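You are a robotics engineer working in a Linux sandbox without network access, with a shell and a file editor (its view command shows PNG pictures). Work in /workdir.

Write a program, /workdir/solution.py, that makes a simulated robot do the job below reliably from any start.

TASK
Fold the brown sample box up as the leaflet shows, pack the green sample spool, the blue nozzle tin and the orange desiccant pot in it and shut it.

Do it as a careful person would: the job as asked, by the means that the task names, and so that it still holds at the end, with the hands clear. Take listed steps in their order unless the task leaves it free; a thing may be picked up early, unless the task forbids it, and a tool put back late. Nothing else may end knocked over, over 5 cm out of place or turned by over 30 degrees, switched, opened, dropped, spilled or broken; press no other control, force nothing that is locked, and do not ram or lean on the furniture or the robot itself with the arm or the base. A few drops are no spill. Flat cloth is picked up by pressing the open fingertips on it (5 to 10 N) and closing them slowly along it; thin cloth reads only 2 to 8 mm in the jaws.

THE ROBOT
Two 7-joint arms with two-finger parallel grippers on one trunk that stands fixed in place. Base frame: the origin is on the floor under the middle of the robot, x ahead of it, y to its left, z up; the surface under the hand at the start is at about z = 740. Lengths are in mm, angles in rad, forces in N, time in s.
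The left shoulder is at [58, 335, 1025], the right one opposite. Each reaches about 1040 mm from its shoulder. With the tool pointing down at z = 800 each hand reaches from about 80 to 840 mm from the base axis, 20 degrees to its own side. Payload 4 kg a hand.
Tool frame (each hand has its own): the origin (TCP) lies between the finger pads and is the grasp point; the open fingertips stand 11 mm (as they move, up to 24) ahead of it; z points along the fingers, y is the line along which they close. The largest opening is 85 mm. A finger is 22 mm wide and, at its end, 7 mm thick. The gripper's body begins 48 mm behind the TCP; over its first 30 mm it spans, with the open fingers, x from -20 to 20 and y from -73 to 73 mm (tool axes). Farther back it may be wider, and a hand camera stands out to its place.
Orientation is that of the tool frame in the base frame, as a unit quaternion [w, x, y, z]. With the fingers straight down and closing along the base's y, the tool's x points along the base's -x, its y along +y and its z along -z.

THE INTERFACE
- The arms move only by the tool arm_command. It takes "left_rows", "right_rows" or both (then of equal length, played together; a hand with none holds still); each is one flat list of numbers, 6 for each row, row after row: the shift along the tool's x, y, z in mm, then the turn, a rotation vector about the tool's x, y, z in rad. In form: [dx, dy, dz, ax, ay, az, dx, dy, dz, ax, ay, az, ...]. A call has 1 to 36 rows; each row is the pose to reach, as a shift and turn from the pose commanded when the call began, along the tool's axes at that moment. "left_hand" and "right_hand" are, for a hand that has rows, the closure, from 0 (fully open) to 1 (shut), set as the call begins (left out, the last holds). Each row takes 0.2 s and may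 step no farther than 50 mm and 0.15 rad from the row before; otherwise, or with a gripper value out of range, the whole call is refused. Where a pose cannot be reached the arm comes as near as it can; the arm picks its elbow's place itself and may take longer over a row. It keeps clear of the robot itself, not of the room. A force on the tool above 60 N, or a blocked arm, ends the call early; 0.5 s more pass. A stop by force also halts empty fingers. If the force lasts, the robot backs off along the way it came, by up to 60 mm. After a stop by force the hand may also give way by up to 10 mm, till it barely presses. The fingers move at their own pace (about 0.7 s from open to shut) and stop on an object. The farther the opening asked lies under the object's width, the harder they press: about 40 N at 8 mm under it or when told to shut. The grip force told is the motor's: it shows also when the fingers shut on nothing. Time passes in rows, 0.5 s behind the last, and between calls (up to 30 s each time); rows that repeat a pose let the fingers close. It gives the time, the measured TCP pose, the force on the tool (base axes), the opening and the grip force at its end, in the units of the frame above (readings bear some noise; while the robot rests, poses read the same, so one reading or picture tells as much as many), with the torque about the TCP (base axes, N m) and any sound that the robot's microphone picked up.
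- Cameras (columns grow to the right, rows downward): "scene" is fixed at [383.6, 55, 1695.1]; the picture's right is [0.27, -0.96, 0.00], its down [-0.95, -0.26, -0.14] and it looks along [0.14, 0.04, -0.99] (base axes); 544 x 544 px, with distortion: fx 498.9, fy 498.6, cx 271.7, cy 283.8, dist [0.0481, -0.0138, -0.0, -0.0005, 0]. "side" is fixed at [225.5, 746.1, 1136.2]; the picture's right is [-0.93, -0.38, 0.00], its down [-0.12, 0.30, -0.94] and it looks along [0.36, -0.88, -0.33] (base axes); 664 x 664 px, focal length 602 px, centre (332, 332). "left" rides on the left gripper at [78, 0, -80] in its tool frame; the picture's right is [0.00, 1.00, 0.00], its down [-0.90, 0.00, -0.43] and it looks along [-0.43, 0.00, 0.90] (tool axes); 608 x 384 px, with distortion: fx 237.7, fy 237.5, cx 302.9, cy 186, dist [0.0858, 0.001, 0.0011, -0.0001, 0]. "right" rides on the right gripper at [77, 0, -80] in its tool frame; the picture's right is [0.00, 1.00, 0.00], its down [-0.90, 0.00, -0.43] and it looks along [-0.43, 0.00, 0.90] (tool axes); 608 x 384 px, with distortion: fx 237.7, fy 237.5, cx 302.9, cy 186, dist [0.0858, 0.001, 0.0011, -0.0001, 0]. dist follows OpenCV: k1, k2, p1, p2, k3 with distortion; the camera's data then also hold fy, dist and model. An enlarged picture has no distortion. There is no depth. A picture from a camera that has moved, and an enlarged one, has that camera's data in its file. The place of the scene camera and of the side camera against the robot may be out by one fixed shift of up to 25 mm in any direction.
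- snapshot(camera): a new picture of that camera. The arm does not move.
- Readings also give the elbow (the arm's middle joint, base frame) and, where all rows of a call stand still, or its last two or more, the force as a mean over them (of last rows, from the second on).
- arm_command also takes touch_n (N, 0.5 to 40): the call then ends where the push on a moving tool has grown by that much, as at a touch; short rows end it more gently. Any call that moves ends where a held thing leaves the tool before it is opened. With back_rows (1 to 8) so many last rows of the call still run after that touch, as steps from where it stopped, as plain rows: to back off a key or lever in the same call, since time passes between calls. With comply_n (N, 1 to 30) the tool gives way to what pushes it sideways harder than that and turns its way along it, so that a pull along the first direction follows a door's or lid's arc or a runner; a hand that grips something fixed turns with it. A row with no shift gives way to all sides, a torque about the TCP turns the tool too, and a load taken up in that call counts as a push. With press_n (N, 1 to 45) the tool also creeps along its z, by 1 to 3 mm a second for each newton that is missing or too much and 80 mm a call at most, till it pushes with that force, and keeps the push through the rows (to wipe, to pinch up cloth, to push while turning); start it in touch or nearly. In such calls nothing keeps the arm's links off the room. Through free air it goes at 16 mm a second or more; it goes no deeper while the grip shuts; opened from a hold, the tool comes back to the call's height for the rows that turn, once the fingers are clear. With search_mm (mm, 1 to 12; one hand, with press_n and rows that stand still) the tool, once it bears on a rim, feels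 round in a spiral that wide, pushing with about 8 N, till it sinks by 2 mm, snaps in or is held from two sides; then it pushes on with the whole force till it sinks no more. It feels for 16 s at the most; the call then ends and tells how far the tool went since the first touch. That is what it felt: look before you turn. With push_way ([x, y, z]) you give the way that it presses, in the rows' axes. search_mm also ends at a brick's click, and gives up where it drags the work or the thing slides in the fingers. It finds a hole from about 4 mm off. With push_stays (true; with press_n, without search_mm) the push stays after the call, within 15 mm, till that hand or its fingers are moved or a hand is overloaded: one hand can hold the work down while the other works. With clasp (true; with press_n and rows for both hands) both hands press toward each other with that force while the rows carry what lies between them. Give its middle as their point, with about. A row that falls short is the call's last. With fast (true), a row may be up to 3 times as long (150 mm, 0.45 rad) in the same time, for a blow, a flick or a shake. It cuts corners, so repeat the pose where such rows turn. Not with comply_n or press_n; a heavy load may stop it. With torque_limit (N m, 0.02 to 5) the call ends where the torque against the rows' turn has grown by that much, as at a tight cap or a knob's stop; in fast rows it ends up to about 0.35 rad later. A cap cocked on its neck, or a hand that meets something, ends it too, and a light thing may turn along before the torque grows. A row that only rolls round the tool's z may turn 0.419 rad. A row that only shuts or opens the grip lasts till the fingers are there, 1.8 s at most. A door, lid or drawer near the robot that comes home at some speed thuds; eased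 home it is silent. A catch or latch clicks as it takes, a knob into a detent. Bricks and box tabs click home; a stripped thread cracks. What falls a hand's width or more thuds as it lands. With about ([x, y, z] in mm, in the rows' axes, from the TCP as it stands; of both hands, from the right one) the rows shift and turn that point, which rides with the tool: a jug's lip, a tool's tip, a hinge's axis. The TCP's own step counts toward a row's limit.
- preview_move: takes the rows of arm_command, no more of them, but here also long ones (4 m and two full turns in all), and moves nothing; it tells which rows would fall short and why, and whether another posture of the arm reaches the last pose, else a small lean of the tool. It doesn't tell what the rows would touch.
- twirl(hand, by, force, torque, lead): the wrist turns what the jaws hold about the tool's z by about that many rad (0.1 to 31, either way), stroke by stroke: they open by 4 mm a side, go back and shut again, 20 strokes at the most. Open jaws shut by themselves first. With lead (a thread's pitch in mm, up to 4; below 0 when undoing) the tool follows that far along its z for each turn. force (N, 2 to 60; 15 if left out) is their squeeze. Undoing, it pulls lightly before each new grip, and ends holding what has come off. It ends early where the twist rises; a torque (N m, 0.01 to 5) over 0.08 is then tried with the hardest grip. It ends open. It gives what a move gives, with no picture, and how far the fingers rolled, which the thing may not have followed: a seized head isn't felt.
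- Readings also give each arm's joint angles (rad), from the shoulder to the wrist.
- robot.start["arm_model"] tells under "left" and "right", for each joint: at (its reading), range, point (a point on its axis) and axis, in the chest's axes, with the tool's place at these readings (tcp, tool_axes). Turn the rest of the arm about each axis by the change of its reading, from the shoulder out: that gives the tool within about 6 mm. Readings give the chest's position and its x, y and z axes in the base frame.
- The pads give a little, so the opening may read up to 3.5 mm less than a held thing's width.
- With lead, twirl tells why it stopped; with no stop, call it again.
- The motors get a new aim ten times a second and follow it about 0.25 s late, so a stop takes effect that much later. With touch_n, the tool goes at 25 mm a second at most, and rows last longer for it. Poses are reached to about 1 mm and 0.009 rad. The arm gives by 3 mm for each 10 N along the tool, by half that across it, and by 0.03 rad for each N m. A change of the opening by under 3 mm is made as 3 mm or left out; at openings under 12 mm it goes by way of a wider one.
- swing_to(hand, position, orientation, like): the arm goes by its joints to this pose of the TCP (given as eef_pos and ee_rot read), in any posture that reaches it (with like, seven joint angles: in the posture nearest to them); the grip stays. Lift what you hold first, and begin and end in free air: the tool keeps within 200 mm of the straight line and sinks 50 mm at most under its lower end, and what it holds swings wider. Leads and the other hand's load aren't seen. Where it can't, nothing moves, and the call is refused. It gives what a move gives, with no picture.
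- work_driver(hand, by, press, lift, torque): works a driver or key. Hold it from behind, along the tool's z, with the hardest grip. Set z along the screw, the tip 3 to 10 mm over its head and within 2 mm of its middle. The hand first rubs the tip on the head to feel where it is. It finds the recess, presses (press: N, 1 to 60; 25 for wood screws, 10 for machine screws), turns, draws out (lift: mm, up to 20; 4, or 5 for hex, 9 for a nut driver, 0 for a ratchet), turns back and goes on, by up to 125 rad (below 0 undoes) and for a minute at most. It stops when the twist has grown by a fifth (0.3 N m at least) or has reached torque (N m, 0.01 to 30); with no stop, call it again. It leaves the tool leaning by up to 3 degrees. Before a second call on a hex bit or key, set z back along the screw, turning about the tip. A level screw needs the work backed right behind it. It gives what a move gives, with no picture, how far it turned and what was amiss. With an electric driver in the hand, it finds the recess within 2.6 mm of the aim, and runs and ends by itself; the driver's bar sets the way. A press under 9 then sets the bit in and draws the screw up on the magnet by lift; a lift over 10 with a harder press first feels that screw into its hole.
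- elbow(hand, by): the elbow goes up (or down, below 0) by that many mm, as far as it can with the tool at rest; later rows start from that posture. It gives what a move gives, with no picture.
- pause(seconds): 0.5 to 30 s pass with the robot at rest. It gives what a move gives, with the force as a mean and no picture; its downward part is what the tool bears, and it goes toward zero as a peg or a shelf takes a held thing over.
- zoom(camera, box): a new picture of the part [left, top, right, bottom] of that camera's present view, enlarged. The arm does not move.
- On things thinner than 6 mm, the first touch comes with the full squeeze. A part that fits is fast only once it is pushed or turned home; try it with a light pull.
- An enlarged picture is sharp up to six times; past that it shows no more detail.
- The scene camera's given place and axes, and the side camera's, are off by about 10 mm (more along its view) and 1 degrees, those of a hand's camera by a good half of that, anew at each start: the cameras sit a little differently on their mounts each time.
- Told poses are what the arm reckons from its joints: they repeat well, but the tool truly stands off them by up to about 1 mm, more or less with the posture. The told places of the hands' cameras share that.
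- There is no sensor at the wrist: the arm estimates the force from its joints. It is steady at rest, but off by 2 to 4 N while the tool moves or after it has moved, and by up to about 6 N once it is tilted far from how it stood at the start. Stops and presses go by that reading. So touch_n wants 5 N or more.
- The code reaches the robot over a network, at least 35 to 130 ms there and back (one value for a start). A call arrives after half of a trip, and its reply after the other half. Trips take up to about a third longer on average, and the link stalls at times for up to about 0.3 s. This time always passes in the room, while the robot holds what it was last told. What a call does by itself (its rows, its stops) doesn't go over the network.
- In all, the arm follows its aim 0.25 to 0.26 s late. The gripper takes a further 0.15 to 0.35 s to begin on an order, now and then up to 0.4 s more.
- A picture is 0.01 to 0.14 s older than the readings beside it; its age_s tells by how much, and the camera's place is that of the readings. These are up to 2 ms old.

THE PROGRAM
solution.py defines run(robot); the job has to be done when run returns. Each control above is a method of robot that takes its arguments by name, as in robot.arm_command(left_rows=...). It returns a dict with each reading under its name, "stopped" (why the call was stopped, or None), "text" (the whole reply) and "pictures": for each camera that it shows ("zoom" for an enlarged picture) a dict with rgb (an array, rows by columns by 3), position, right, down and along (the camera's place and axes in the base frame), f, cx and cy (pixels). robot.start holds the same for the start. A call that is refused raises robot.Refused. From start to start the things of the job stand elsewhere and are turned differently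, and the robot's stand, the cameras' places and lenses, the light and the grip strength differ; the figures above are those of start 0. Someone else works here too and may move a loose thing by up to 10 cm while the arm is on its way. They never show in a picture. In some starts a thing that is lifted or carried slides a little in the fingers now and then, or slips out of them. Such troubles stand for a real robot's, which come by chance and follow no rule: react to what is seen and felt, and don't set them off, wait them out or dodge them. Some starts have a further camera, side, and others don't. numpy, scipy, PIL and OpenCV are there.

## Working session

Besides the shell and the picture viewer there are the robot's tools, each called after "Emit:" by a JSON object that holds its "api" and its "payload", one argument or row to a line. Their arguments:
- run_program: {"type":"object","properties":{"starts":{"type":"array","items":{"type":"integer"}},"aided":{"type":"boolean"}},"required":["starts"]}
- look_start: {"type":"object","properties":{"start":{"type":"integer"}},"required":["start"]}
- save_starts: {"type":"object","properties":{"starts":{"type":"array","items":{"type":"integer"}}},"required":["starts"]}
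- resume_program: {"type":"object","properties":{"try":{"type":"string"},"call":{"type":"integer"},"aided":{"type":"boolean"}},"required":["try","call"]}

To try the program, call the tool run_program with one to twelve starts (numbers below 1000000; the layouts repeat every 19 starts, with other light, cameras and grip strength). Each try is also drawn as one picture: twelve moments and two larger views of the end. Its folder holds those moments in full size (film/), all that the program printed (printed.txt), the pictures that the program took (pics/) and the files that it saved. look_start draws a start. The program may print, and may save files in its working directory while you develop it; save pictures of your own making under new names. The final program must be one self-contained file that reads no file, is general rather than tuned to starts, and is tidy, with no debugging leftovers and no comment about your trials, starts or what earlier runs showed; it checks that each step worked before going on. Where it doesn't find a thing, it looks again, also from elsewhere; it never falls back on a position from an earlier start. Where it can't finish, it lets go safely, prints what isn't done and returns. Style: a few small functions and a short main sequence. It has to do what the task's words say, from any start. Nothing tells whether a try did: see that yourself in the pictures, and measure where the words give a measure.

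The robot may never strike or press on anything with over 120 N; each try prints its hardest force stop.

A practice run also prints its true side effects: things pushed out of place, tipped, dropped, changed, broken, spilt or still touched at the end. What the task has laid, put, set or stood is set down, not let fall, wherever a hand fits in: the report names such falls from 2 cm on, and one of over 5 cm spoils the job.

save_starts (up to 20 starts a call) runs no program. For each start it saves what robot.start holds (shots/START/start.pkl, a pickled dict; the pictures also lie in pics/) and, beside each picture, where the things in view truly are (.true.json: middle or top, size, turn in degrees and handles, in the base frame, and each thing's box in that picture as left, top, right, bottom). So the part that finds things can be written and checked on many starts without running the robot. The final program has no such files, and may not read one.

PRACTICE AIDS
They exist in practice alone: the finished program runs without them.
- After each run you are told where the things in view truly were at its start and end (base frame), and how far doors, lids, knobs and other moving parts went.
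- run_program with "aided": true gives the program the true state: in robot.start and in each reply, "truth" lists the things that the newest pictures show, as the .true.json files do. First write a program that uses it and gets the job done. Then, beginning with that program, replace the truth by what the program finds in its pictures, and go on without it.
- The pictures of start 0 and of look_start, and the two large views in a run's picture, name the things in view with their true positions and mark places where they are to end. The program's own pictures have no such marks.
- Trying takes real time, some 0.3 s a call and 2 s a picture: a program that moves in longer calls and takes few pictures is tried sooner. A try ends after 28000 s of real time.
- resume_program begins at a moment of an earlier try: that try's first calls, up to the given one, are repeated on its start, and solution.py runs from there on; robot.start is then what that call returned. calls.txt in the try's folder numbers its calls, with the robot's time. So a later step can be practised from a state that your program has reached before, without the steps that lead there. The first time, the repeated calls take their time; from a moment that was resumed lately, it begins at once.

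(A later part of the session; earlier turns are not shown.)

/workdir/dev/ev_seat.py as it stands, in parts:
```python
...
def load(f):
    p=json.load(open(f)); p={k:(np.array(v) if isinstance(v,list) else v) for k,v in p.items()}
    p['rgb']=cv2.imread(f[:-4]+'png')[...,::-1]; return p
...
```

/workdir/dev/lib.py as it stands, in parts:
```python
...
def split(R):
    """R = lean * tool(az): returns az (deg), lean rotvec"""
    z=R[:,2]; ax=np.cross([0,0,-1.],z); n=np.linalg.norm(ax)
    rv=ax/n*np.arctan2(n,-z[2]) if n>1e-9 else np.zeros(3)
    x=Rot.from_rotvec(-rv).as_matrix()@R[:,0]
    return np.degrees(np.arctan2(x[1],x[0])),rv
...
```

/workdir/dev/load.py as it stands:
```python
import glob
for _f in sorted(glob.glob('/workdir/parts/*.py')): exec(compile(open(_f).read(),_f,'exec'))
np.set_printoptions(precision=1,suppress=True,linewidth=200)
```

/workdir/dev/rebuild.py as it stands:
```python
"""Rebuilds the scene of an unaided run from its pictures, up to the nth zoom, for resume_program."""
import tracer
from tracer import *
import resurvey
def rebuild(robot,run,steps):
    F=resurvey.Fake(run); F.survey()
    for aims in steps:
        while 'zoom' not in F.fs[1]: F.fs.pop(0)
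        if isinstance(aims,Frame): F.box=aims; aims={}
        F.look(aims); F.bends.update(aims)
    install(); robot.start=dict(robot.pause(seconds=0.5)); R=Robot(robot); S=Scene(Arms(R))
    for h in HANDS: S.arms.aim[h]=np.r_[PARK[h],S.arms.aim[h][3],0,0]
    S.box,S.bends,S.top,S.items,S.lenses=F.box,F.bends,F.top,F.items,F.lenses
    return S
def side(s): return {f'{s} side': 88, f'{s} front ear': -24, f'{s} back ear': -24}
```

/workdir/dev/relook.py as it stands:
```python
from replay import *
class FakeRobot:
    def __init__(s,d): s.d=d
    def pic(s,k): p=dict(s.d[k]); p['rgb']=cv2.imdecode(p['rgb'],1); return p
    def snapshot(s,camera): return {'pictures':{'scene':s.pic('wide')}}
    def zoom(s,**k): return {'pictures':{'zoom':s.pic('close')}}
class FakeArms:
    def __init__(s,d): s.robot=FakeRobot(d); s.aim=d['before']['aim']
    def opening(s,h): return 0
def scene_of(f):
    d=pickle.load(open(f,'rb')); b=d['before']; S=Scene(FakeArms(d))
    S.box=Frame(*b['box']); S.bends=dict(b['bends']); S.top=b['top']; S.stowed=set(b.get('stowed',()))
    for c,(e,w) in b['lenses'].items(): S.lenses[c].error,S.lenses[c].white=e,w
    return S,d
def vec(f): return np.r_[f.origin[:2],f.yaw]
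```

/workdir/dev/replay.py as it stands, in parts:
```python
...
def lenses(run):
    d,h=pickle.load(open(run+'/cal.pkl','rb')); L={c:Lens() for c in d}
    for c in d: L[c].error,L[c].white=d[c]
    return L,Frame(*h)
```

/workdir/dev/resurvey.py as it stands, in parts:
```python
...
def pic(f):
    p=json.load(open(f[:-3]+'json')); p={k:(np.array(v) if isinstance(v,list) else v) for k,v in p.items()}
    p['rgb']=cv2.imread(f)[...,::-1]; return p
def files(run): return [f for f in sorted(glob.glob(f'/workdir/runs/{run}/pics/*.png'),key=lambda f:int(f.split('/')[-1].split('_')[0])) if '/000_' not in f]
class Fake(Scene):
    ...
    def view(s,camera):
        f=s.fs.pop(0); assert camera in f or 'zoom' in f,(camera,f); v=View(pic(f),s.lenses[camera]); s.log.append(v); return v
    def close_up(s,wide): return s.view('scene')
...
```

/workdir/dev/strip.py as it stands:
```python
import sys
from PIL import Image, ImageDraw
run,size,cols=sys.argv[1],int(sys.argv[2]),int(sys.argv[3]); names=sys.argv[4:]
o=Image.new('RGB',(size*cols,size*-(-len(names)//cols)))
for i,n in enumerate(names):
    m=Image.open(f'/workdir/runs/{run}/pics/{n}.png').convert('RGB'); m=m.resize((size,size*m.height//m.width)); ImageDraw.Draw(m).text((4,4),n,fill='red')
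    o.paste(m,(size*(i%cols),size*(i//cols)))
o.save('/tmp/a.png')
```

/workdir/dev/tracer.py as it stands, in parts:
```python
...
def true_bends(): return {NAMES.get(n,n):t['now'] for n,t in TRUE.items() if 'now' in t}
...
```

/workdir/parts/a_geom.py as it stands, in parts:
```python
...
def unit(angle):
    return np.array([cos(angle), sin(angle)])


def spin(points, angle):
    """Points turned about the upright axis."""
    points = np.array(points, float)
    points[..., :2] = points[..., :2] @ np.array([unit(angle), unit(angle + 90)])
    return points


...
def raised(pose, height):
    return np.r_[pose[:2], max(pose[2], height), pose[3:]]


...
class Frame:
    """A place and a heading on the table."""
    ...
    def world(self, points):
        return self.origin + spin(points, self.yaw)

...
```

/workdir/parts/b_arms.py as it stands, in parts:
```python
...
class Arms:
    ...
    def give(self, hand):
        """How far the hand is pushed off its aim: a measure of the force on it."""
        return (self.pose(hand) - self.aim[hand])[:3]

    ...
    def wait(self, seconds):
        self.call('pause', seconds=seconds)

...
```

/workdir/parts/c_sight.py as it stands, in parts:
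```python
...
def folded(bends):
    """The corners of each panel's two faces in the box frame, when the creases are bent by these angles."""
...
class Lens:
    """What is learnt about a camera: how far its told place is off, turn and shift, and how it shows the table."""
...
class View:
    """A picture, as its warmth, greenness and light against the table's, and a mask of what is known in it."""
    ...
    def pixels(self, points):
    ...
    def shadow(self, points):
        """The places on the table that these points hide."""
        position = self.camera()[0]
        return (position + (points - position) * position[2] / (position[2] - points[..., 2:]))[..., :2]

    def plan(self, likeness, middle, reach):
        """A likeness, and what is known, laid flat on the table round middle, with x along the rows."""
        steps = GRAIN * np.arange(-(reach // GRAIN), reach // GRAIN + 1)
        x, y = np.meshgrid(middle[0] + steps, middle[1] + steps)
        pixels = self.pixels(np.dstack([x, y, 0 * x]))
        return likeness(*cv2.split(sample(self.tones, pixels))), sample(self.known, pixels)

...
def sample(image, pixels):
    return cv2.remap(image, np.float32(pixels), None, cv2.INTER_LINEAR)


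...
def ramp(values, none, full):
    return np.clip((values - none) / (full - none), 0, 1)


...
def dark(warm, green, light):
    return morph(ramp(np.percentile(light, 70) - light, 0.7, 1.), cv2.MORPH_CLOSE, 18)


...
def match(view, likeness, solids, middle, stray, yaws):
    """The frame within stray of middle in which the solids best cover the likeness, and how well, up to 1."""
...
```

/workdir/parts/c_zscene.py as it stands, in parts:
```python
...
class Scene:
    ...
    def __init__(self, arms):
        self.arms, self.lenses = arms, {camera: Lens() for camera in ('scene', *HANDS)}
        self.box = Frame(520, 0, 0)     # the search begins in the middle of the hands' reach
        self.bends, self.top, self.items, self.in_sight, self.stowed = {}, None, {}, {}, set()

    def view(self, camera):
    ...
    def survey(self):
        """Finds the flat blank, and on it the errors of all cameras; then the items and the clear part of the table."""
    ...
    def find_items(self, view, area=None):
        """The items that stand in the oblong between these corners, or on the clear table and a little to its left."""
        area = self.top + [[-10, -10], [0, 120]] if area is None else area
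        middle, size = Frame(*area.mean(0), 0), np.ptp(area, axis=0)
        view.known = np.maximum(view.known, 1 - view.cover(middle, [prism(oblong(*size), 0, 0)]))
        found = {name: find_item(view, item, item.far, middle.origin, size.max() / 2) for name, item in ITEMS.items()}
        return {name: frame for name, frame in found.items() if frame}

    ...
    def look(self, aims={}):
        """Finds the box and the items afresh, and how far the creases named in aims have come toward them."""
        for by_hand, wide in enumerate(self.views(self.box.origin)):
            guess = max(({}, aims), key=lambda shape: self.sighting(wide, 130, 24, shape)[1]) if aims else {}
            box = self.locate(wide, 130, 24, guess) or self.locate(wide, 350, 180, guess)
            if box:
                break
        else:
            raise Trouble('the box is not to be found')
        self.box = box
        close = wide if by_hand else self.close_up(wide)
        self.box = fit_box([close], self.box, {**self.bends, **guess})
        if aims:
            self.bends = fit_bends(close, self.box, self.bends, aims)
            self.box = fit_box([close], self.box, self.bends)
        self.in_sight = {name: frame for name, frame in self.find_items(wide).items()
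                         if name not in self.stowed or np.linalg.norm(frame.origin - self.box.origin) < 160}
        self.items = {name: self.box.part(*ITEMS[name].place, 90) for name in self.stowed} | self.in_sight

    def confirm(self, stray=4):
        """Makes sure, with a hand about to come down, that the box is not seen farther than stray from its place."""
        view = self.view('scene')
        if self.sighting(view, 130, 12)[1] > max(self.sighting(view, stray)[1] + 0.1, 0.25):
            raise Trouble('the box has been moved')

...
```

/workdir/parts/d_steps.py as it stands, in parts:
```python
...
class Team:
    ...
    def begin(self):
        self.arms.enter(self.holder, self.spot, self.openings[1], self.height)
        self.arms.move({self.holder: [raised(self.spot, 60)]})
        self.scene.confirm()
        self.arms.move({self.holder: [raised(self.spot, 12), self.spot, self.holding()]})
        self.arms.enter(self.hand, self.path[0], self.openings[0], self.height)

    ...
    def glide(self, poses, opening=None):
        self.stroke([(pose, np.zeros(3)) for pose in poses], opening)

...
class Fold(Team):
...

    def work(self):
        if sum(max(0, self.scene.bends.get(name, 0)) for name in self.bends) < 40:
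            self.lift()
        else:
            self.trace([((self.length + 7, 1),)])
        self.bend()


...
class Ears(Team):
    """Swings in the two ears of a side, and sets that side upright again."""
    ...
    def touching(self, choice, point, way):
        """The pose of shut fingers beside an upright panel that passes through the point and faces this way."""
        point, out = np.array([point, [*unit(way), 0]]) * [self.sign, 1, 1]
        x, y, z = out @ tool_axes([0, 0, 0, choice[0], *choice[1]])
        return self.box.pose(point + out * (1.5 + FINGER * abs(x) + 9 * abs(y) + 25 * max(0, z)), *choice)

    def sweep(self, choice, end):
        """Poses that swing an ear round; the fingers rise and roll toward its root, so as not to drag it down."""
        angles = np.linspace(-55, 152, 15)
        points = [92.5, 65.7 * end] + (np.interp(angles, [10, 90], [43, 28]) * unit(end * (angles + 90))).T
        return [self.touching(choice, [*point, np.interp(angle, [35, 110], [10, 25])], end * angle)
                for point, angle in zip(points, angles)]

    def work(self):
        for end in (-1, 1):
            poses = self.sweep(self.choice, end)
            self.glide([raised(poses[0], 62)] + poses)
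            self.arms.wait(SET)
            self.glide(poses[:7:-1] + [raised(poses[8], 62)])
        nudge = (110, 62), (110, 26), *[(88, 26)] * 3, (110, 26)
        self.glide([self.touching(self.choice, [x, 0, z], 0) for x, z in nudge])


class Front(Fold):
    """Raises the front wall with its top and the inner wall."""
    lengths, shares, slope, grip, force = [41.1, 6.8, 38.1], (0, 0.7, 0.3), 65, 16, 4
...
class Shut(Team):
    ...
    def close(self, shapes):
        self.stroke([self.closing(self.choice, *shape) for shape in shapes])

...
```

```bash
cd /workdir/dev && cat > ev_ears.py <<'EOF'
from relook import *
import resurvey,rebuild
from multiprocessing import Pool
cv2.setNumThreads(1)
ANG=np.arange(-45,121,3)
def profile(view,box,bends,name):
    rim=cv2.morphologyEx(np.ascontiguousarray(view.tones[...,2]),cv2.MORPH_BLACKHAT,np.ones((11,11))); o=[]
    side=name.split()[0]+' side'
    for a in ANG:
        best=0
        for sd in (82,85,88,91):
            c=folded({**bends,side:sd,name:a})[name].mean(0)
            best=max(best,sample(rim,view.pixels(box.world(np.vstack([np.linspace(c[4]*.7+c[3]*.3,c[3],10),np.linspace(c[3],c[2],10)])))[None]).mean())
        o.append(best)
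    return np.array(o)
def one(f):
    d=pickle.load(open(f,'rb')); a=d['after']; out=[]
    if not any('ear' in n for n in d['aims']) or not d['true']: return out
    L=Lens(); L.error,L.white=a['lenses']['scene']; v=View(FakeRobot(d).pic('close'),L)
    for n in d['aims']:
        if 'ear' in n and n in d['true']:
            p=profile(v,Frame(*a['box']),a['bends'],n); out.append((f[14:],n,d['true'][n]['now'],ANG[p.argmax()],p[ANG>68].max(),p[ANG<55].max()))
    return out
if __name__=='__main__':
    fs=sorted(glob.glob('/workdir/runs/10[3-9]_*/look*.pkl')+glob.glob('/workdir/runs/11[0-3]_*/look*.pkl')+glob.glob('/workdir/runs/0[89]*/look*.pkl'))
    with Pool(2) as p: R=sum(p.map(one,fs),[])
    for lo,hi in ((-90,40),(40,130)):
        Q=[r for r in R if lo<r[2]<hi]; A=np.array([r[2:] for r in Q]); e=A[:,1]-A[:,0]
        print(len(Q),'err pct',np.percentile(e,[0,5,50,95,100]),'in',100*np.percentile(A[:,2],[0,5,50,95,100]),'out',100*np.percentile(A[:,3],[0,5,50,95,100]))
        print([(r[0],r[1],r[2],int(r[3]),round(r[4],2),round(r[5],2)) for r,x in zip(Q,e) if abs(x)>20][:8])
    F=resurvey.Fake('133_start103'); F.survey()
    for aims in [{},rebuild.side('left'),rebuild.side('right'),{'left front ear':86,'left back ear':86}]:
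        while 'zoom' not in F.fs[1]: F.fs.pop(0)
        F.look(aims); print({n:round(F.bends[n]) for n in aims}); F.bends.update(aims)
    for n in aims:
        p=profile(F.log[-1],F.box,F.bends,n); print(n,ANG[p.argmax()],p[ANG>68].max(),p[ANG<55].max())
EOF
time python3 ev_ears.py
```

```text
205 err pct [-33.2 -27.    1.4 118.3 130.8] in [ 4.   5.9 10.3 40.2 59.9] out [ 1.6  3.2 46.7 69.4 80.7]
[('083_start1/look073.pkl', 'right back ear', 0.2, -33, np.float32(0.07), np.float32(0.54)), ('083_start1/look111.pkl', 'right back ear', -31.6, 90, np.float32(0.32), np.float32(0.08)), ('083_start24/look087.pkl', 'left back ear', -29.4, 87, np.float32(0.42), np.float32(0.04)), ('085_start0/look072.pkl', 'right back ear', 0.3, -27, np.float32(0.14), np.float32(0.56)), ('085_start0/look108.pkl', 'right back ear', -27.2, 84, np.float32(0.43), np.float32(0.03)), ('085_start2/look066.pkl', 'right back ear', 0.0, -27, np.float32(0.1), np.float32(0.29)), ('085_start2/look102.pkl', 'right back ear', -25.4, 93, np.float32(0.28), np.float32(0.07)), ('085_start4/look051.pkl', 'left back ear', 0.0, -27, np.float32(0.1), np.float32(0.56))]
115 err pct [-9.8 -4.2  0.4 12.  13.8] in [18.5 25.3 39.5 55.9 67.7] out [1.6 2.2 3.8 9.  9.9]
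[]
{}
{'left side': 88, 'left front ear': -24, 'left back ear': -24}
{'right side': 88, 'right front ear': -24, 'right back ear': -24}
{'left front ear': 86, 'left back ear': 86}
left front ear 87 0.38426805 0.06975504
left back ear 3 0.092178024 0.2727936
real	0m28.366s
user	0m48.648s
sys	0m1.057s
```

```bash
cd /workdir && python3 - <<'EOF'
p='parts/d_steps.py'; s=open(p).read()
old=s[s.index("    def sweep(self, choice, end):"):s.index("    def work(self):\n        for end in (-1, 1):")]
new='''    def sweep(self, choice, end):
        """Poses that swing an ear round; the fingers rise and roll toward its root, so as not to drag it down."""
        angles = np.linspace(-55, 152, 15)
        share = ramp(angles, 25, 115)
        points = np.c_[[92.5, 65.7 * end] + ((44 - 17 * share) * unit(end * (angles + 90))).T, 10 + 17 * share]
        return [self.touching(choice, point, end * angle) for point, angle in zip(points, angles)]

'''
s=s.replace(old,new)
s=s.replace('''        self.glide([self.touching(self.choice, [x, 0, z], 0) for x, z in nudge])
''','''        self.glide([self.touching(self.choice, [x, 0, z], 0) for x, z in nudge])

    def done(self):
        return all(self.scene.ear(name) > 60 for name in self.bends)
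''')
open(p,'w').write(s)
p='parts/c_zscene.py'; s=open(p).read()
s=s.replace('''        close = wide if by_hand else self.close_up(wide)
''','''        self.close = close = wide if by_hand else self.close_up(wide)
''')
s=s.replace('''        self.bends, self.top, self.items, self.in_sight, self.stowed = {}, None, {}, {}, set()
''','''        self.bends, self.items, self.in_sight, self.stowed, self.top, self.close = {}, {}, {}, set(), None, None
''')
s=s.replace('''    def confirm(self, stray=4):''','''    def ear(self, name):
        """How far an ear was bent at the last look; it is seen edge on, but its open flutes show dark."""
        def darkness(bend):
            edge = np.linspace(*folded(self.bends | {name: bend})[name].mean(0)[2:4], 20)
            return sample(flutes, self.close.pixels(self.box.world([edge]))).mean()

        flutes = cv2.morphologyEx(cv2.split(self.close.tones)[2], cv2.MORPH_BLACKHAT, np.ones((11, 11)))
        return max(range(-45, 121, 3), key=darkness)

    def confirm(self, stray=4):''')
open(p,'w').write(s)
EOF
cd dev && cat > ev_ears2.py <<'EOF'
from resurvey import *
from multiprocessing import Pool
import os,re
cv2.setNumThreads(1)
def side(s): return {f'{s} side': 88, f'{s} front ear': -24, f'{s} back ear': -24}
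def ears(s): return {f'{s} front ear':86,f'{s} back ear':86}
def one(run):
    """Follows the looks of a run without retries and reads the ears before and after they are folded."""
    F=Fake(run); F.survey(); o=[]
    def look(aims):
        while 'zoom' not in F.fs[1]: F.fs.pop(0)
        F.look(aims)
    look(side('left'))
    if F.bends['left side']<40: look(side('left'))
    if F.bends['left side']<40: look(side('left'))
    F.bends.update(side('left')); look(side('right')); F.bends.update(side('right'))
    o+=[F.ear(n) for s in HANDS for n in ears(s)]
    for s in HANDS:
        look(ears(s)); o+=[F.ear(n) for n in ears(s)]; F.bends.update(ears(s))
    return run,o
if __name__=='__main__':
    runs=[r for r in sorted(os.listdir('/workdir/runs')) if re.match('(114|115|116|125|133)_',r)]
    with Pool(2) as p: R=p.map(one,runs)
    for r,o in R:
        if max(o[:4])>5 or min(o[4:])<75 or max(o[4:])>102: print(r,o)
    A=np.array([o for _,o in R]); print(len(A),np.percentile(A[:,:4],[0,5,50,95,100]),np.percentile(A[:,4:],[0,5,50,95,100]))
EOF
time python3 ev_ears2.py
```

```text
114_start66 [-27, -24, 93, 18, -24, -24, -15, -15]
115_start75 [-21, -27, -3, 3, -18, -27, -21, -21]
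125_start103 [-18, -24, 0, -12, 75, 111, 78, 99]
125_start92 [-27, -21, -27, -15, 105, 87, 84, 75]
133_start103 [-21, -27, 0, -12, 87, 0, 81, 87]
51 [-33.  -30.  -24.  -12.5  93. ] [-27.   75.   87.   98.5 111. ]
real	5m11.209s
user	9m43.944s
sys	0m5.455s
```

```bash
cd /workdir && for r in 114_start66 115_start75 114_start65; do echo $r $(grep -c zoom runs/$r/calls.txt) $(cat runs/$r/printed.txt | tr '\n' '|'); done
cat > solution.py <<'EOF'
import sys; sys.path.insert(0,'/workdir/dev')
from rebuild import *
FORCE=(225,(-14.1,14.1))
def run(robot):
  try:
    S=rebuild(robot,'133_start103',[{},side('left'),side('right')])
    rk=load.ranked
    load.ranked=lambda options,*a: rk([o for o in options if o[1] is None or (o[1][0]==FORCE[0] and np.allclose(o[1][1],FORCE[1],atol=.2))],*a)
    E=Ears(S,'left'); log(E.hand,E.choice,E.holder,E.spot)
    E.begin(); A=S.arms
    def lk(tag):
        view(robot,S.box.world([-90,-40,20]),150); view(robot,S.box.world([0,0,0]),200,'scene'); B=true_bends(); b=TRUE['brown sample box']
        log(tag,b['centre'],b['yaw'],b['tilt'],[B.get(n) for n in ('left side','left front ear','left back ear')],spin(A.give(E.hand),-S.box.yaw))
    for end in (-1,1):
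        poses=E.sweep(E.choice,end); E.glide([raised(poses[0],62)]+poses[:6]); lk('5')
        for i in range(6,15): E.glide([poses[i]]); lk(i)
        A.wait(SET); E.glide(poses[:7:-1]+[raised(poses[8],62)]); lk('off')
    nudge = (110, 62), (110, 26), *[(88, 26)] * 3, (110, 26)
    E.glide([E.touching(E.choice, [x, 0, z], 0) for x, z in nudge]); lk('nudged')
    E.end(); S.look(E.bends); log(E.done(),[S.ear(n) for n in E.bends])
  except Exception: log(traceback.format_exc())
EOF
```

```text
114_start66 20 The box is folded, packed and shut.|
115_start75 19 The box is folded, packed and shut.|
114_start65 19 The box is folded, packed and shut.|
```

Emit:
{"api": "resume_program", "payload": {
  "try": "133_start103",
  "call": 80,
  "aided": true
}}

```text
start 103: the program ran to its end; ended at 270 s after 88 calls; force stops 0; side effects: none; picture: runs/136_start103/film.png
truly, at the start (base frame, mm): brown sample box middle [595.0, 10.0, 742.0], turned 0.0 degrees; green sample spool middle [362.0, 5.0, 752.0], turned 90.0 degrees; brown sample box inside top [595.0, 12.0, 743.0], turned 0.0 degrees; blue nozzle tin middle [411.0, -289.0, 750.0], turned -151.0 degrees; orange desiccant pot middle [367.0, -93.0, 754.0], turned 97.0 degrees; brown sample box left back ear middle [483.0, 99.0, 742.0], turned to 0.0 degrees (shut 90.0, open 0.0); brown sample box left side middle [483.0, 10.0, 742.0], turned to -0.0 degrees (shut 90.0, open 0.0); brown sample box left lid wing middle [493.0, 187.0, 743.0], turned to 0.0 degrees (shut 90.0, open 0.0); brown sample box back wall middle [595.0, 100.0, 742.0], turned to 0.5 degrees (shut 90.0, open 0.0); brown sample box lid middle [595.0, 184.0, 743.0], turned to 0.2 degrees (shut 90.0, open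 0.0); brown sample box inner wall middle [595.0, -127.0, 742.0], turned to 0.0 degrees (shut 90.0, open 0.0); brown sample box left front ear middle [483.0, -82.0, 742.0], turned to 0.0 degrees (shut 90.0, open 0.0); brown sample box wall top middle [595.0, -104.0, 742.0], turned to 0.0 degrees (shut 90.0, open 0.0); brown sample box lid flap middle [595.0, 264.0, 744.0], turned to -0.0 degrees (shut 90.0, open 0.0); brown sample box front wall middle [595.0, -80.0, 742.0], turned to 0.0 degrees (shut 90.0, open 0.0); brown sample box right back ear middle [707.0, 99.0, 742.0], turned to 0.0 degrees (shut 90.0, open 0.0)
truly, at the end (base frame, mm): brown sample box middle [560.0, 11.0, 741.0], turned 1.0 degrees; green sample spool middle [362.0, 5.0, 752.0], turned 90.0 degrees; brown sample box inside top [560.0, 13.0, 743.0], turned 1.0 degrees; blue nozzle tin middle [411.0, -289.0, 750.0], turned -151.0 degrees; orange desiccant pot middle [367.0, -93.0, 754.0], turned 97.0 degrees; yellow cloth middle [563.0, 429.0, 758.0], its own corners [[491.0, 500.0, 743.0], [561.0, 422.0, 743.0], [688.0, 384.0, 743.0], [494.0, 416.0, 743.0]], 25% lying open; brown sample box left lid wing middle [456.0, 187.0, 743.0], turned to 0.1 degrees (shut 90.0, open 0.0); brown sample box lid flap middle [557.0, 266.0, 744.0], turned to -0.0 degrees (shut 90.0, open 0.0); brown sample box lid middle [558.0, 186.0, 743.0], turned to 0.4 degrees (shut 90.0, open 0.0); brown sample box left back ear middle [491.0, 80.0, 762.0], turned to 80.6 degrees (shut 90.0, open 0.0); brown sample box inner wall middle [561.0, -126.0, 742.0], turned to -0.0 degrees (shut 90.0, open 0.0); brown sample box left front ear middle [495.0, -58.0, 762.0], turned to 84.0 degrees (shut 90.0, open 0.0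); brown sample box back wall middle [559.0, 101.0, 742.0], turned to 0.5 degrees (shut 90.0, open 0.0); brown sample box wall top middle [561.0, -102.0, 742.0], turned to -0.0 degrees (shut 90.0, open 0.0); planet carrier middle [619.0, -646.0, 758.0], turned -81.0 degrees; brown sample box right lid wing middle [660.0, 189.0, 743.0], turned to 0.0 degrees (shut 90.0, open 0.0)
truly, parts that move: brown sample box left back ear turns from 90 (shut) to 0 (open) degrees: 0 at the start, -26.3 to 138 on the way, 80.6 at the end; brown sample box left side turns from 90 (shut) to 0 (open) degrees: -0 at the start, -0 to 90.1 on the way, 89.5 at the end; brown sample box left lid wing turns from 90 (shut) to 0 (open) degrees: 0 at the start, 0 to 0.1 on the way, 0.1 at the end; brown sample box back wall turns from 90 (shut) to 0 (open) degrees: 0.5 at the start, 0.5 to 0.5 on the way, 0.5 at the end; brown sample box lid turns from 90 (shut) to 0 (open) degrees: 0.2 at the start, 0.2 to 0.4 on the way, 0.4 at the end; brown sample box inner wall turns from 90 (shut) to 0 (open) degrees: 0 at the start, 0 to 0 on the way, -0 at the end; brown sample box left front ear turns from 90 (shut) to 0 (open) degrees: 0 at the start, -26.3 to 145.8 on the way, 84 at the end; brown sample box wall top turns from 90 (shut) to 0 (open) degrees: 0 at the start, 0 to 0 on the way, -0 at the end
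```

```bash
cd /workdir && grep -v preview runs/136_start103/log.txt
```

```text
left (225, array([-14.1,  14.1])) right [611.   13.9   4.4  91.    0.2 -10. ]
5 [560.0, 11.0, 741.0] 1.0 0 [88.9, 17.6, -26.3] [-1.1  0.2  0.1]
6 [560.0, 11.0, 741.0] 1.0 0 [88.9, 32.6, -26.3] [-1.2 -0.2  0.4]
7 [560.0, 11.0, 741.0] 1.0 0 [89.8, 48.8, -26.3] [-0.7 -0.   0.1]
8 [560.0, 11.0, 741.0] 1.0 0 [89.9, 59.4, -26.3] [-1.7 -0.4  0. ]
9 [560.0, 11.0, 741.0] 1.0 0 [90.1, 72.4, -26.3] [-0.6 -1.2  0. ]
10 [560.0, 11.0, 741.0] 1.0 0 [89.8, 89.8, -26.3] [-1.3 -1.1 -0.5]
11 [560.0, 11.0, 741.0] 1.0 0 [89.4, 107.0, -26.3] [-1.2 -0.7 -0.3]
12 [560.0, 11.0, 741.0] 1.0 0 [87.9, 123.1, -26.3] [-1.3 -0.3  0.1]
13 [560.0, 11.0, 741.0] 1.0 0 [87.0, 136.9, -26.3] [-1.3 -1.3  0. ]
14 [560.0, 11.0, 741.0] 1.0 0 [83.2, 145.6, -26.3] [-0.8 -0.6 -0.1]
off [560.0, 12.0, 741.0] 1.0 0 [80.0, 84.0, -26.2] [-1.4 -0.9 -0.4]
5 [560.0, 12.0, 741.0] 1.0 0 [81.7, 84.0, 18.7] [-0.2 -0.3 -0.7]
6 [560.0, 12.0, 741.0] 1.0 0 [82.6, 84.0, 34.7] [-0.5 -1.   0.4]
7 [560.0, 12.0, 741.0] 1.0 0 [82.6, 84.0, 50.5] [-0.2 -0.8  0.2]
8 [560.0, 12.0, 741.0] 1.0 0 [82.6, 84.0, 63.4] [-0.5 -1.3  0.1]
9 [560.0, 12.0, 741.0] 1.0 0 [82.4, 84.0, 75.4] [-1.1 -0.5 -0.3]
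10 [560.0, 12.0, 741.0] 1.0 0 [81.2, 84.0, 88.5] [-1.3 -0.6 -0.5]
11 [560.0, 12.0, 741.0] 1.0 0 [80.5, 84.0, 102.9] [-0.5 -0.4 -0.2]
12 [560.0, 12.0, 741.0] 1.0 0 [79.4, 84.0, 118.2] [-0.7 -1.3 -0.2]
13 [560.0, 12.0, 741.0] 1.0 0 [79.4, 84.0, 131.1] [-0.7 -0.4  0.4]
14 [560.0, 12.0, 741.0] 1.0 0 [79.3, 84.0, 138.0] [-0.5 -0.   0.2]
off [560.0, 12.0, 741.0] 1.0 0 [79.2, 84.0, 80.6] [-0.9  0.1 -0.1]
nudged [560.0, 12.0, 741.0] 1.0 0 [89.5, 84.0, 80.6] [-0.6 -0.5 -0.3]
  look t270 #39 box [561.   13.2   1. ] err [1.  2.1 0. ] LBE=81~86 LFE=84~86 RS=86 RFE=-12 RBE=-12 LS=90  tin off [4.1 3.7]
True [78, 93]
```

```bash
cd /workdir && sed -i 's/angles = np.linspace(-55, 152, 15)/angles = np.linspace(-55, 156, 15)/' parts/d_steps.py; ls runs/133_start1073/pics | grep png | tr '\n' ' ' | cut -c380-1100; python3 - <<'EOF'
import cv2,numpy as np
ims=[cv2.imread(f'/workdir/runs/133_start103/pics/{n}_left.png')[60:330,170:440] for n in (253,261,269)]
cv2.imwrite('/tmp/a.png',np.hstack(ims))
EOF
```

```text
g 146_zoom.png 169_scene.png 188_scene.png 189_zoom.png 193_scene.png 214_scene.png 215_zoom.png 219_left.png 225_scene.png 226_zoom.png 230_left.png 234_scene.png 238_scene.png 239_zoom.png 243_left.png 249_scene.png 250_zoom.png 255_left.png 259_scene.png 263_scene.png 264_zoom.png 269_right.png 273_scene.png 277_scene.png 278_zoom.png 282_right.png 286_scene.png 290_scene.png 291_zoom.png 296_right.png 300_scene.png 304_scene.png 305_zoom.png 313_scene.png 319_scene.png 320_zoom.png 337_scene.png 356_scene.png 357_zoom.png 361_scene.png 379_scene.png 380_zoom.png 384_scene.png 401_scene.png 402_zoom.png 406_scene.png 423_scene.png 424_zoom.png 432_scene.png 447_scene.png 448_zoom.png 452_scene.png 464_scene.p
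```

View /tmp/a.png

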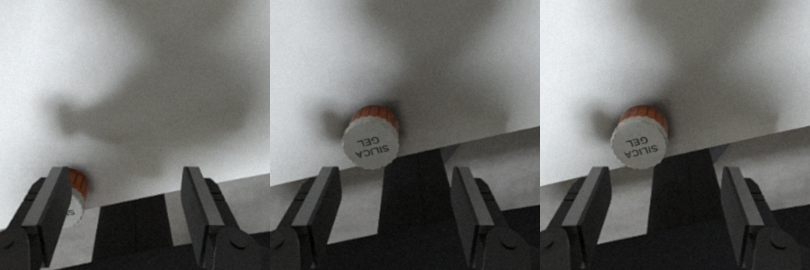

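```bash
cd /workdir/dev && cat > /tmp/t.py <<'EOF'
import sys; sys.path.insert(0,'/workdir/dev')
from resurvey import *
F=Fake('133_start103'); F.survey(); cols=[]
for n in ('248_scene','256_scene','264_scene'):
    v=View(pic(f'/workdir/runs/133_start103/pics/{n}.png'),F.lenses['scene'])
    it=F.find_items(v); q=it[POT].origin; v.known*=0; print(n,q,match(v,white,[ITEMS[POT].shape],q,2,[0])[1],F.top)
    mid=np.r_[v.shadow(q+[0,0,28]),0]
    a=v.plan(lambda w,g,l:np.clip((l+.5)/.8,0,1),mid,60)[0]; b=v.plan(white,mid,60)[0]
    for m in (a,b):
        im=cv2.resize(np.uint8(255*np.dstack([m.T[::-1,::-1]]*3)),(200,200),interpolation=cv2.INTER_NEAREST); cv2.circle(im,(100,100),29,(0,0,255),1); cols.append(im)
cv2.imwrite('/tmp/a.png',np.hstack(cols))
for n in ('261_left','269_left'):
    v=View(pic(f'/workdir/runs/133_start103/pics/{n}.png'),F.lenses['left']); print(n,[ (lambda r:(r[0].origin,round(r[1],2)))(match(v,lettered,[ITEMS[POT].shape],q,s,[0])) for s in (14,30)])
EOF
python3 /tmp/t.py
```

```text
248_scene [369.1 -91.3   0. ] 0.6470879912376404 [[ 312.1 -356.3]
 [ 820.1  227.7]]
256_scene [327.1 -47.3   0. ] 0.5972418189048767 [[ 312.1 -356.3]
 [ 820.1  227.7]]
264_scene [327.1 -47.3   0. ] 0.591742992401123 [[ 312.1 -356.3]
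 [ 820.1  227.7]]
261_left [(array([337.1, -33.3,   0. ]), 0.59), (array([335.1, -31.3,   0. ]), 0.66)]
269_left [(array([335.1, -33.3,   0. ]), 0.51), (array([335.1, -31.3,   0. ]), 0.52)]
```

View /tmp/a.png

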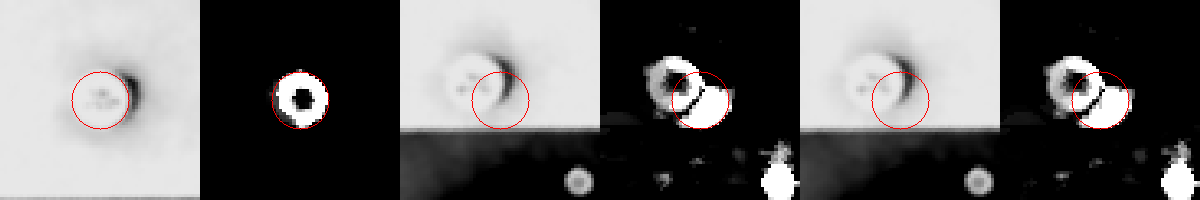

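```bash
cd /workdir/dev && cat > ev_hover.py <<'EOF'
from resurvey import *
from multiprocessing import Pool
import os,re
cv2.setNumThreads(1)
def one(run):
    fs=files(run); L={h:Lens() for h in HANDS}; out=[]
    for f in fs[:8]:
        for h in HANDS:
            if h in f: View(pic(f),L[h])
    hov=[f for f in fs[8:] if 'left' in f or 'right' in f]
    if len(hov)!=3: return []
    for f,n in zip(hov,(SPOOL,TIN,POT)):
        v=View(pic(f),L['left' if 'left' in f else 'right']); p=v.picture
        z=0.9*p['along']-0.43*p['down']; x=-0.43*p['along']-0.9*p['down']
        q=p['position']-78*x+104*z; q[2]=0; it=ITEMS[n]
        yaws=range(0,180,6) if n==TIN else [0]
        a,s=match(v,it.near,[it.shape],q,14,yaws); b,t=match(v,it.near,[it.shape],q,30,yaws)
        worst=0
        for sh in ([17,0,0],[-17,0,0],[0,17,0],[0,-17,0]):
            c,u=match(v,it.near,[it.shape],q+sh,26,yaws); worst=max(worst,np.linalg.norm(c.origin-a.origin)*(u>.55))
        out.append((f[14:],n,s,t,np.linalg.norm(a.origin-b.origin),worst))
    return out
if __name__=='__main__':
    runs=[r for r in sorted(os.listdir('/workdir/runs')) if re.match('(114|115|116|125|133)_',r)]
    with Pool(2) as p: R=sum(p.map(one,runs),[])
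    for n in ITEMS:
        Q=[r for r in R if r[1]==n]; A=np.array([r[2:] for r in Q]); print(n,len(Q),'score',100*np.percentile(A[:,0],[0,10,50]),'jump',np.percentile(A[:,2],[50,90,100]),'shifted',np.percentile(A[:,3],[50,90,100]),[(r[0],round(r[5])) for r in Q if r[5]>6])
EOF
python3 ev_hover.py; cd ..; python3 dev/strip.py 133_start1073 240 5 215_zoom 226_zoom 239_zoom 250_zoom 264_zoom 273_scene 278_zoom 286_scene 291_zoom 305_zoom
```

```text
blue nozzle tin 44 score [74.9 80.6 88. ] jump [0. 0. 0.] shifted [3.  5.  5.4] []
green sample spool 44 score [61.9 75.1 89.1] jump [0.  1.4 2.8] shifted [3.  4.6 5.4] []
orange desiccant pot 44 score [58.5 76.4 83.6] jump [0. 0. 0.] shifted [ 5.   5.4 12. ] [('114_start61/pics/247_right.png', 7), ('125_start93/pics/248_left.png', 7), ('125_start94/pics/247_right.png', 12)]
```

View /tmp/a.png

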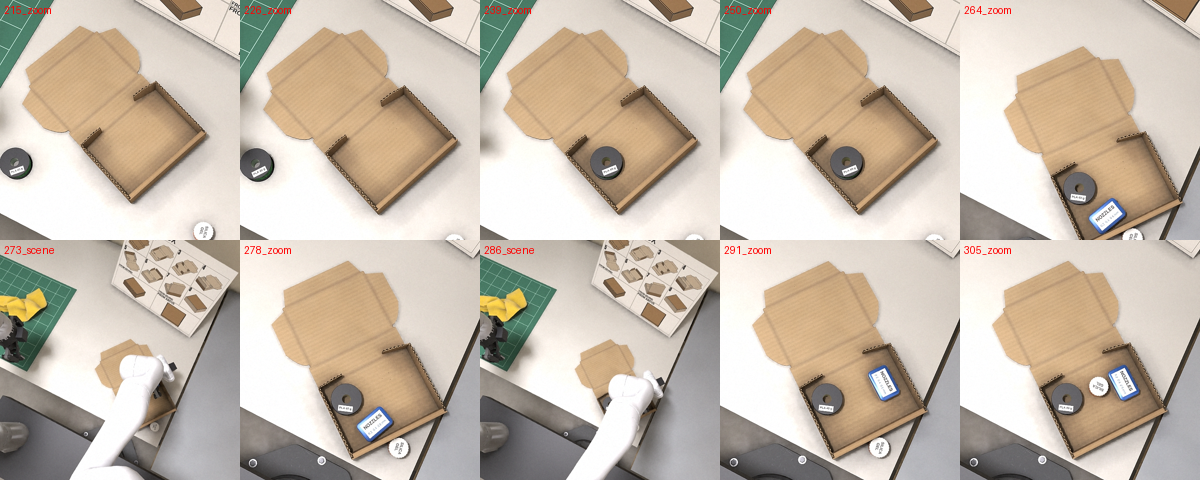

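```bash
cd /workdir && python3 dev/strip.py 133_start1073 400 3 249_scene 259_scene 263_scene; python3 - <<'EOF'
import json
for n in ('243_left','255_left','269_right'): print(n,[round(x) for x in json.load(open(f'/workdir/runs/133_start1073/pics/{n}.json'))['position']])
EOF
grep -n "snapshot\|zoom" runs/133_start1073/calls.txt | sed -n 38,52p | tr '\n' ';'
```

```text
243_left [378, -48, 893]
255_left [370, 8, 894]
269_right [360, -16, 909]
210:210 413.0 s zoom;214:214 421.6 s snapshot;220:220 432.1 s snapshot;221:221 432.3 s zoom;226:226 439.4 s snapshot;230:230 448.5 s snapshot;234:234 457.8 s snapshot;235:235 458.1 s zoom;240:240 464.6 s snapshot;244:244 473.3 s snapshot;248:248 482.5 s snapshot;249:249 482.8 s zoom;253:253 487.1 s snapshot;257:257 494.3 s snapshot;261:261 500.6 s snapshot;
```

View /tmp/a.png

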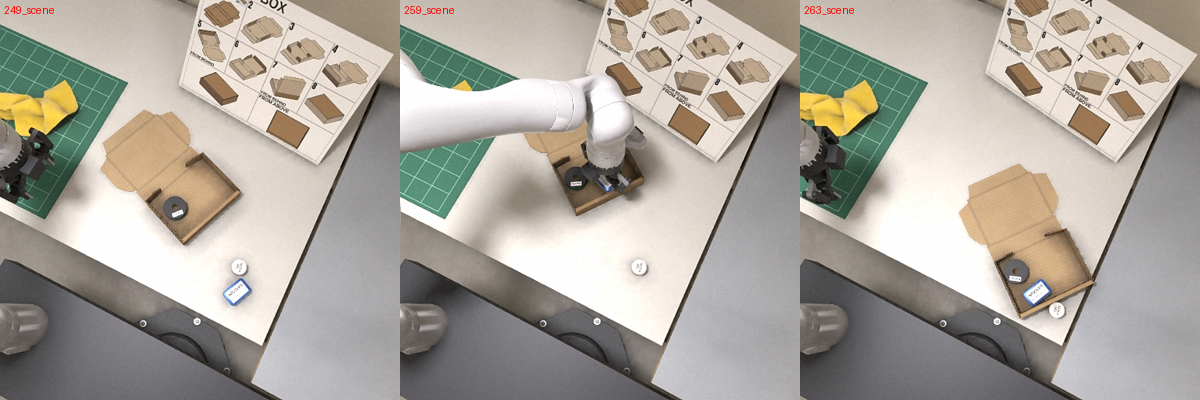

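```bash
cd /workdir && sed -n 236,249p runs/133_start1073/calls.txt | tr '\n' ';'; python3 - <<'EOF'
import cv2,numpy as np
a=cv2.imread('/workdir/runs/133_start1073/pics/259_scene.png')[170:310,210:350]
b=cv2.imread('/workdir/runs/133_start1073/pics/249_scene.png')[200:340,200:340]
cv2.imwrite('/tmp/a.png',np.hstack([cv2.resize(x,(420,420),interpolation=cv2.INTER_CUBIC) for x in (b,a)]))
EOF
```

```text
236 458.5 s preview_move;237 458.6 s preview_move;238 463.4 s arm_command;239 464.4 s arm_command;240 464.6 s snapshot;241 465.9 s arm_command;242 468.0 s arm_command;243 473.2 s arm_command;244 473.3 s snapshot;245 477.8 s arm_command;246 479.2 s arm_command;247 482.4 s arm_command;248 482.5 s snapshot;249 482.8 s zoom;
```

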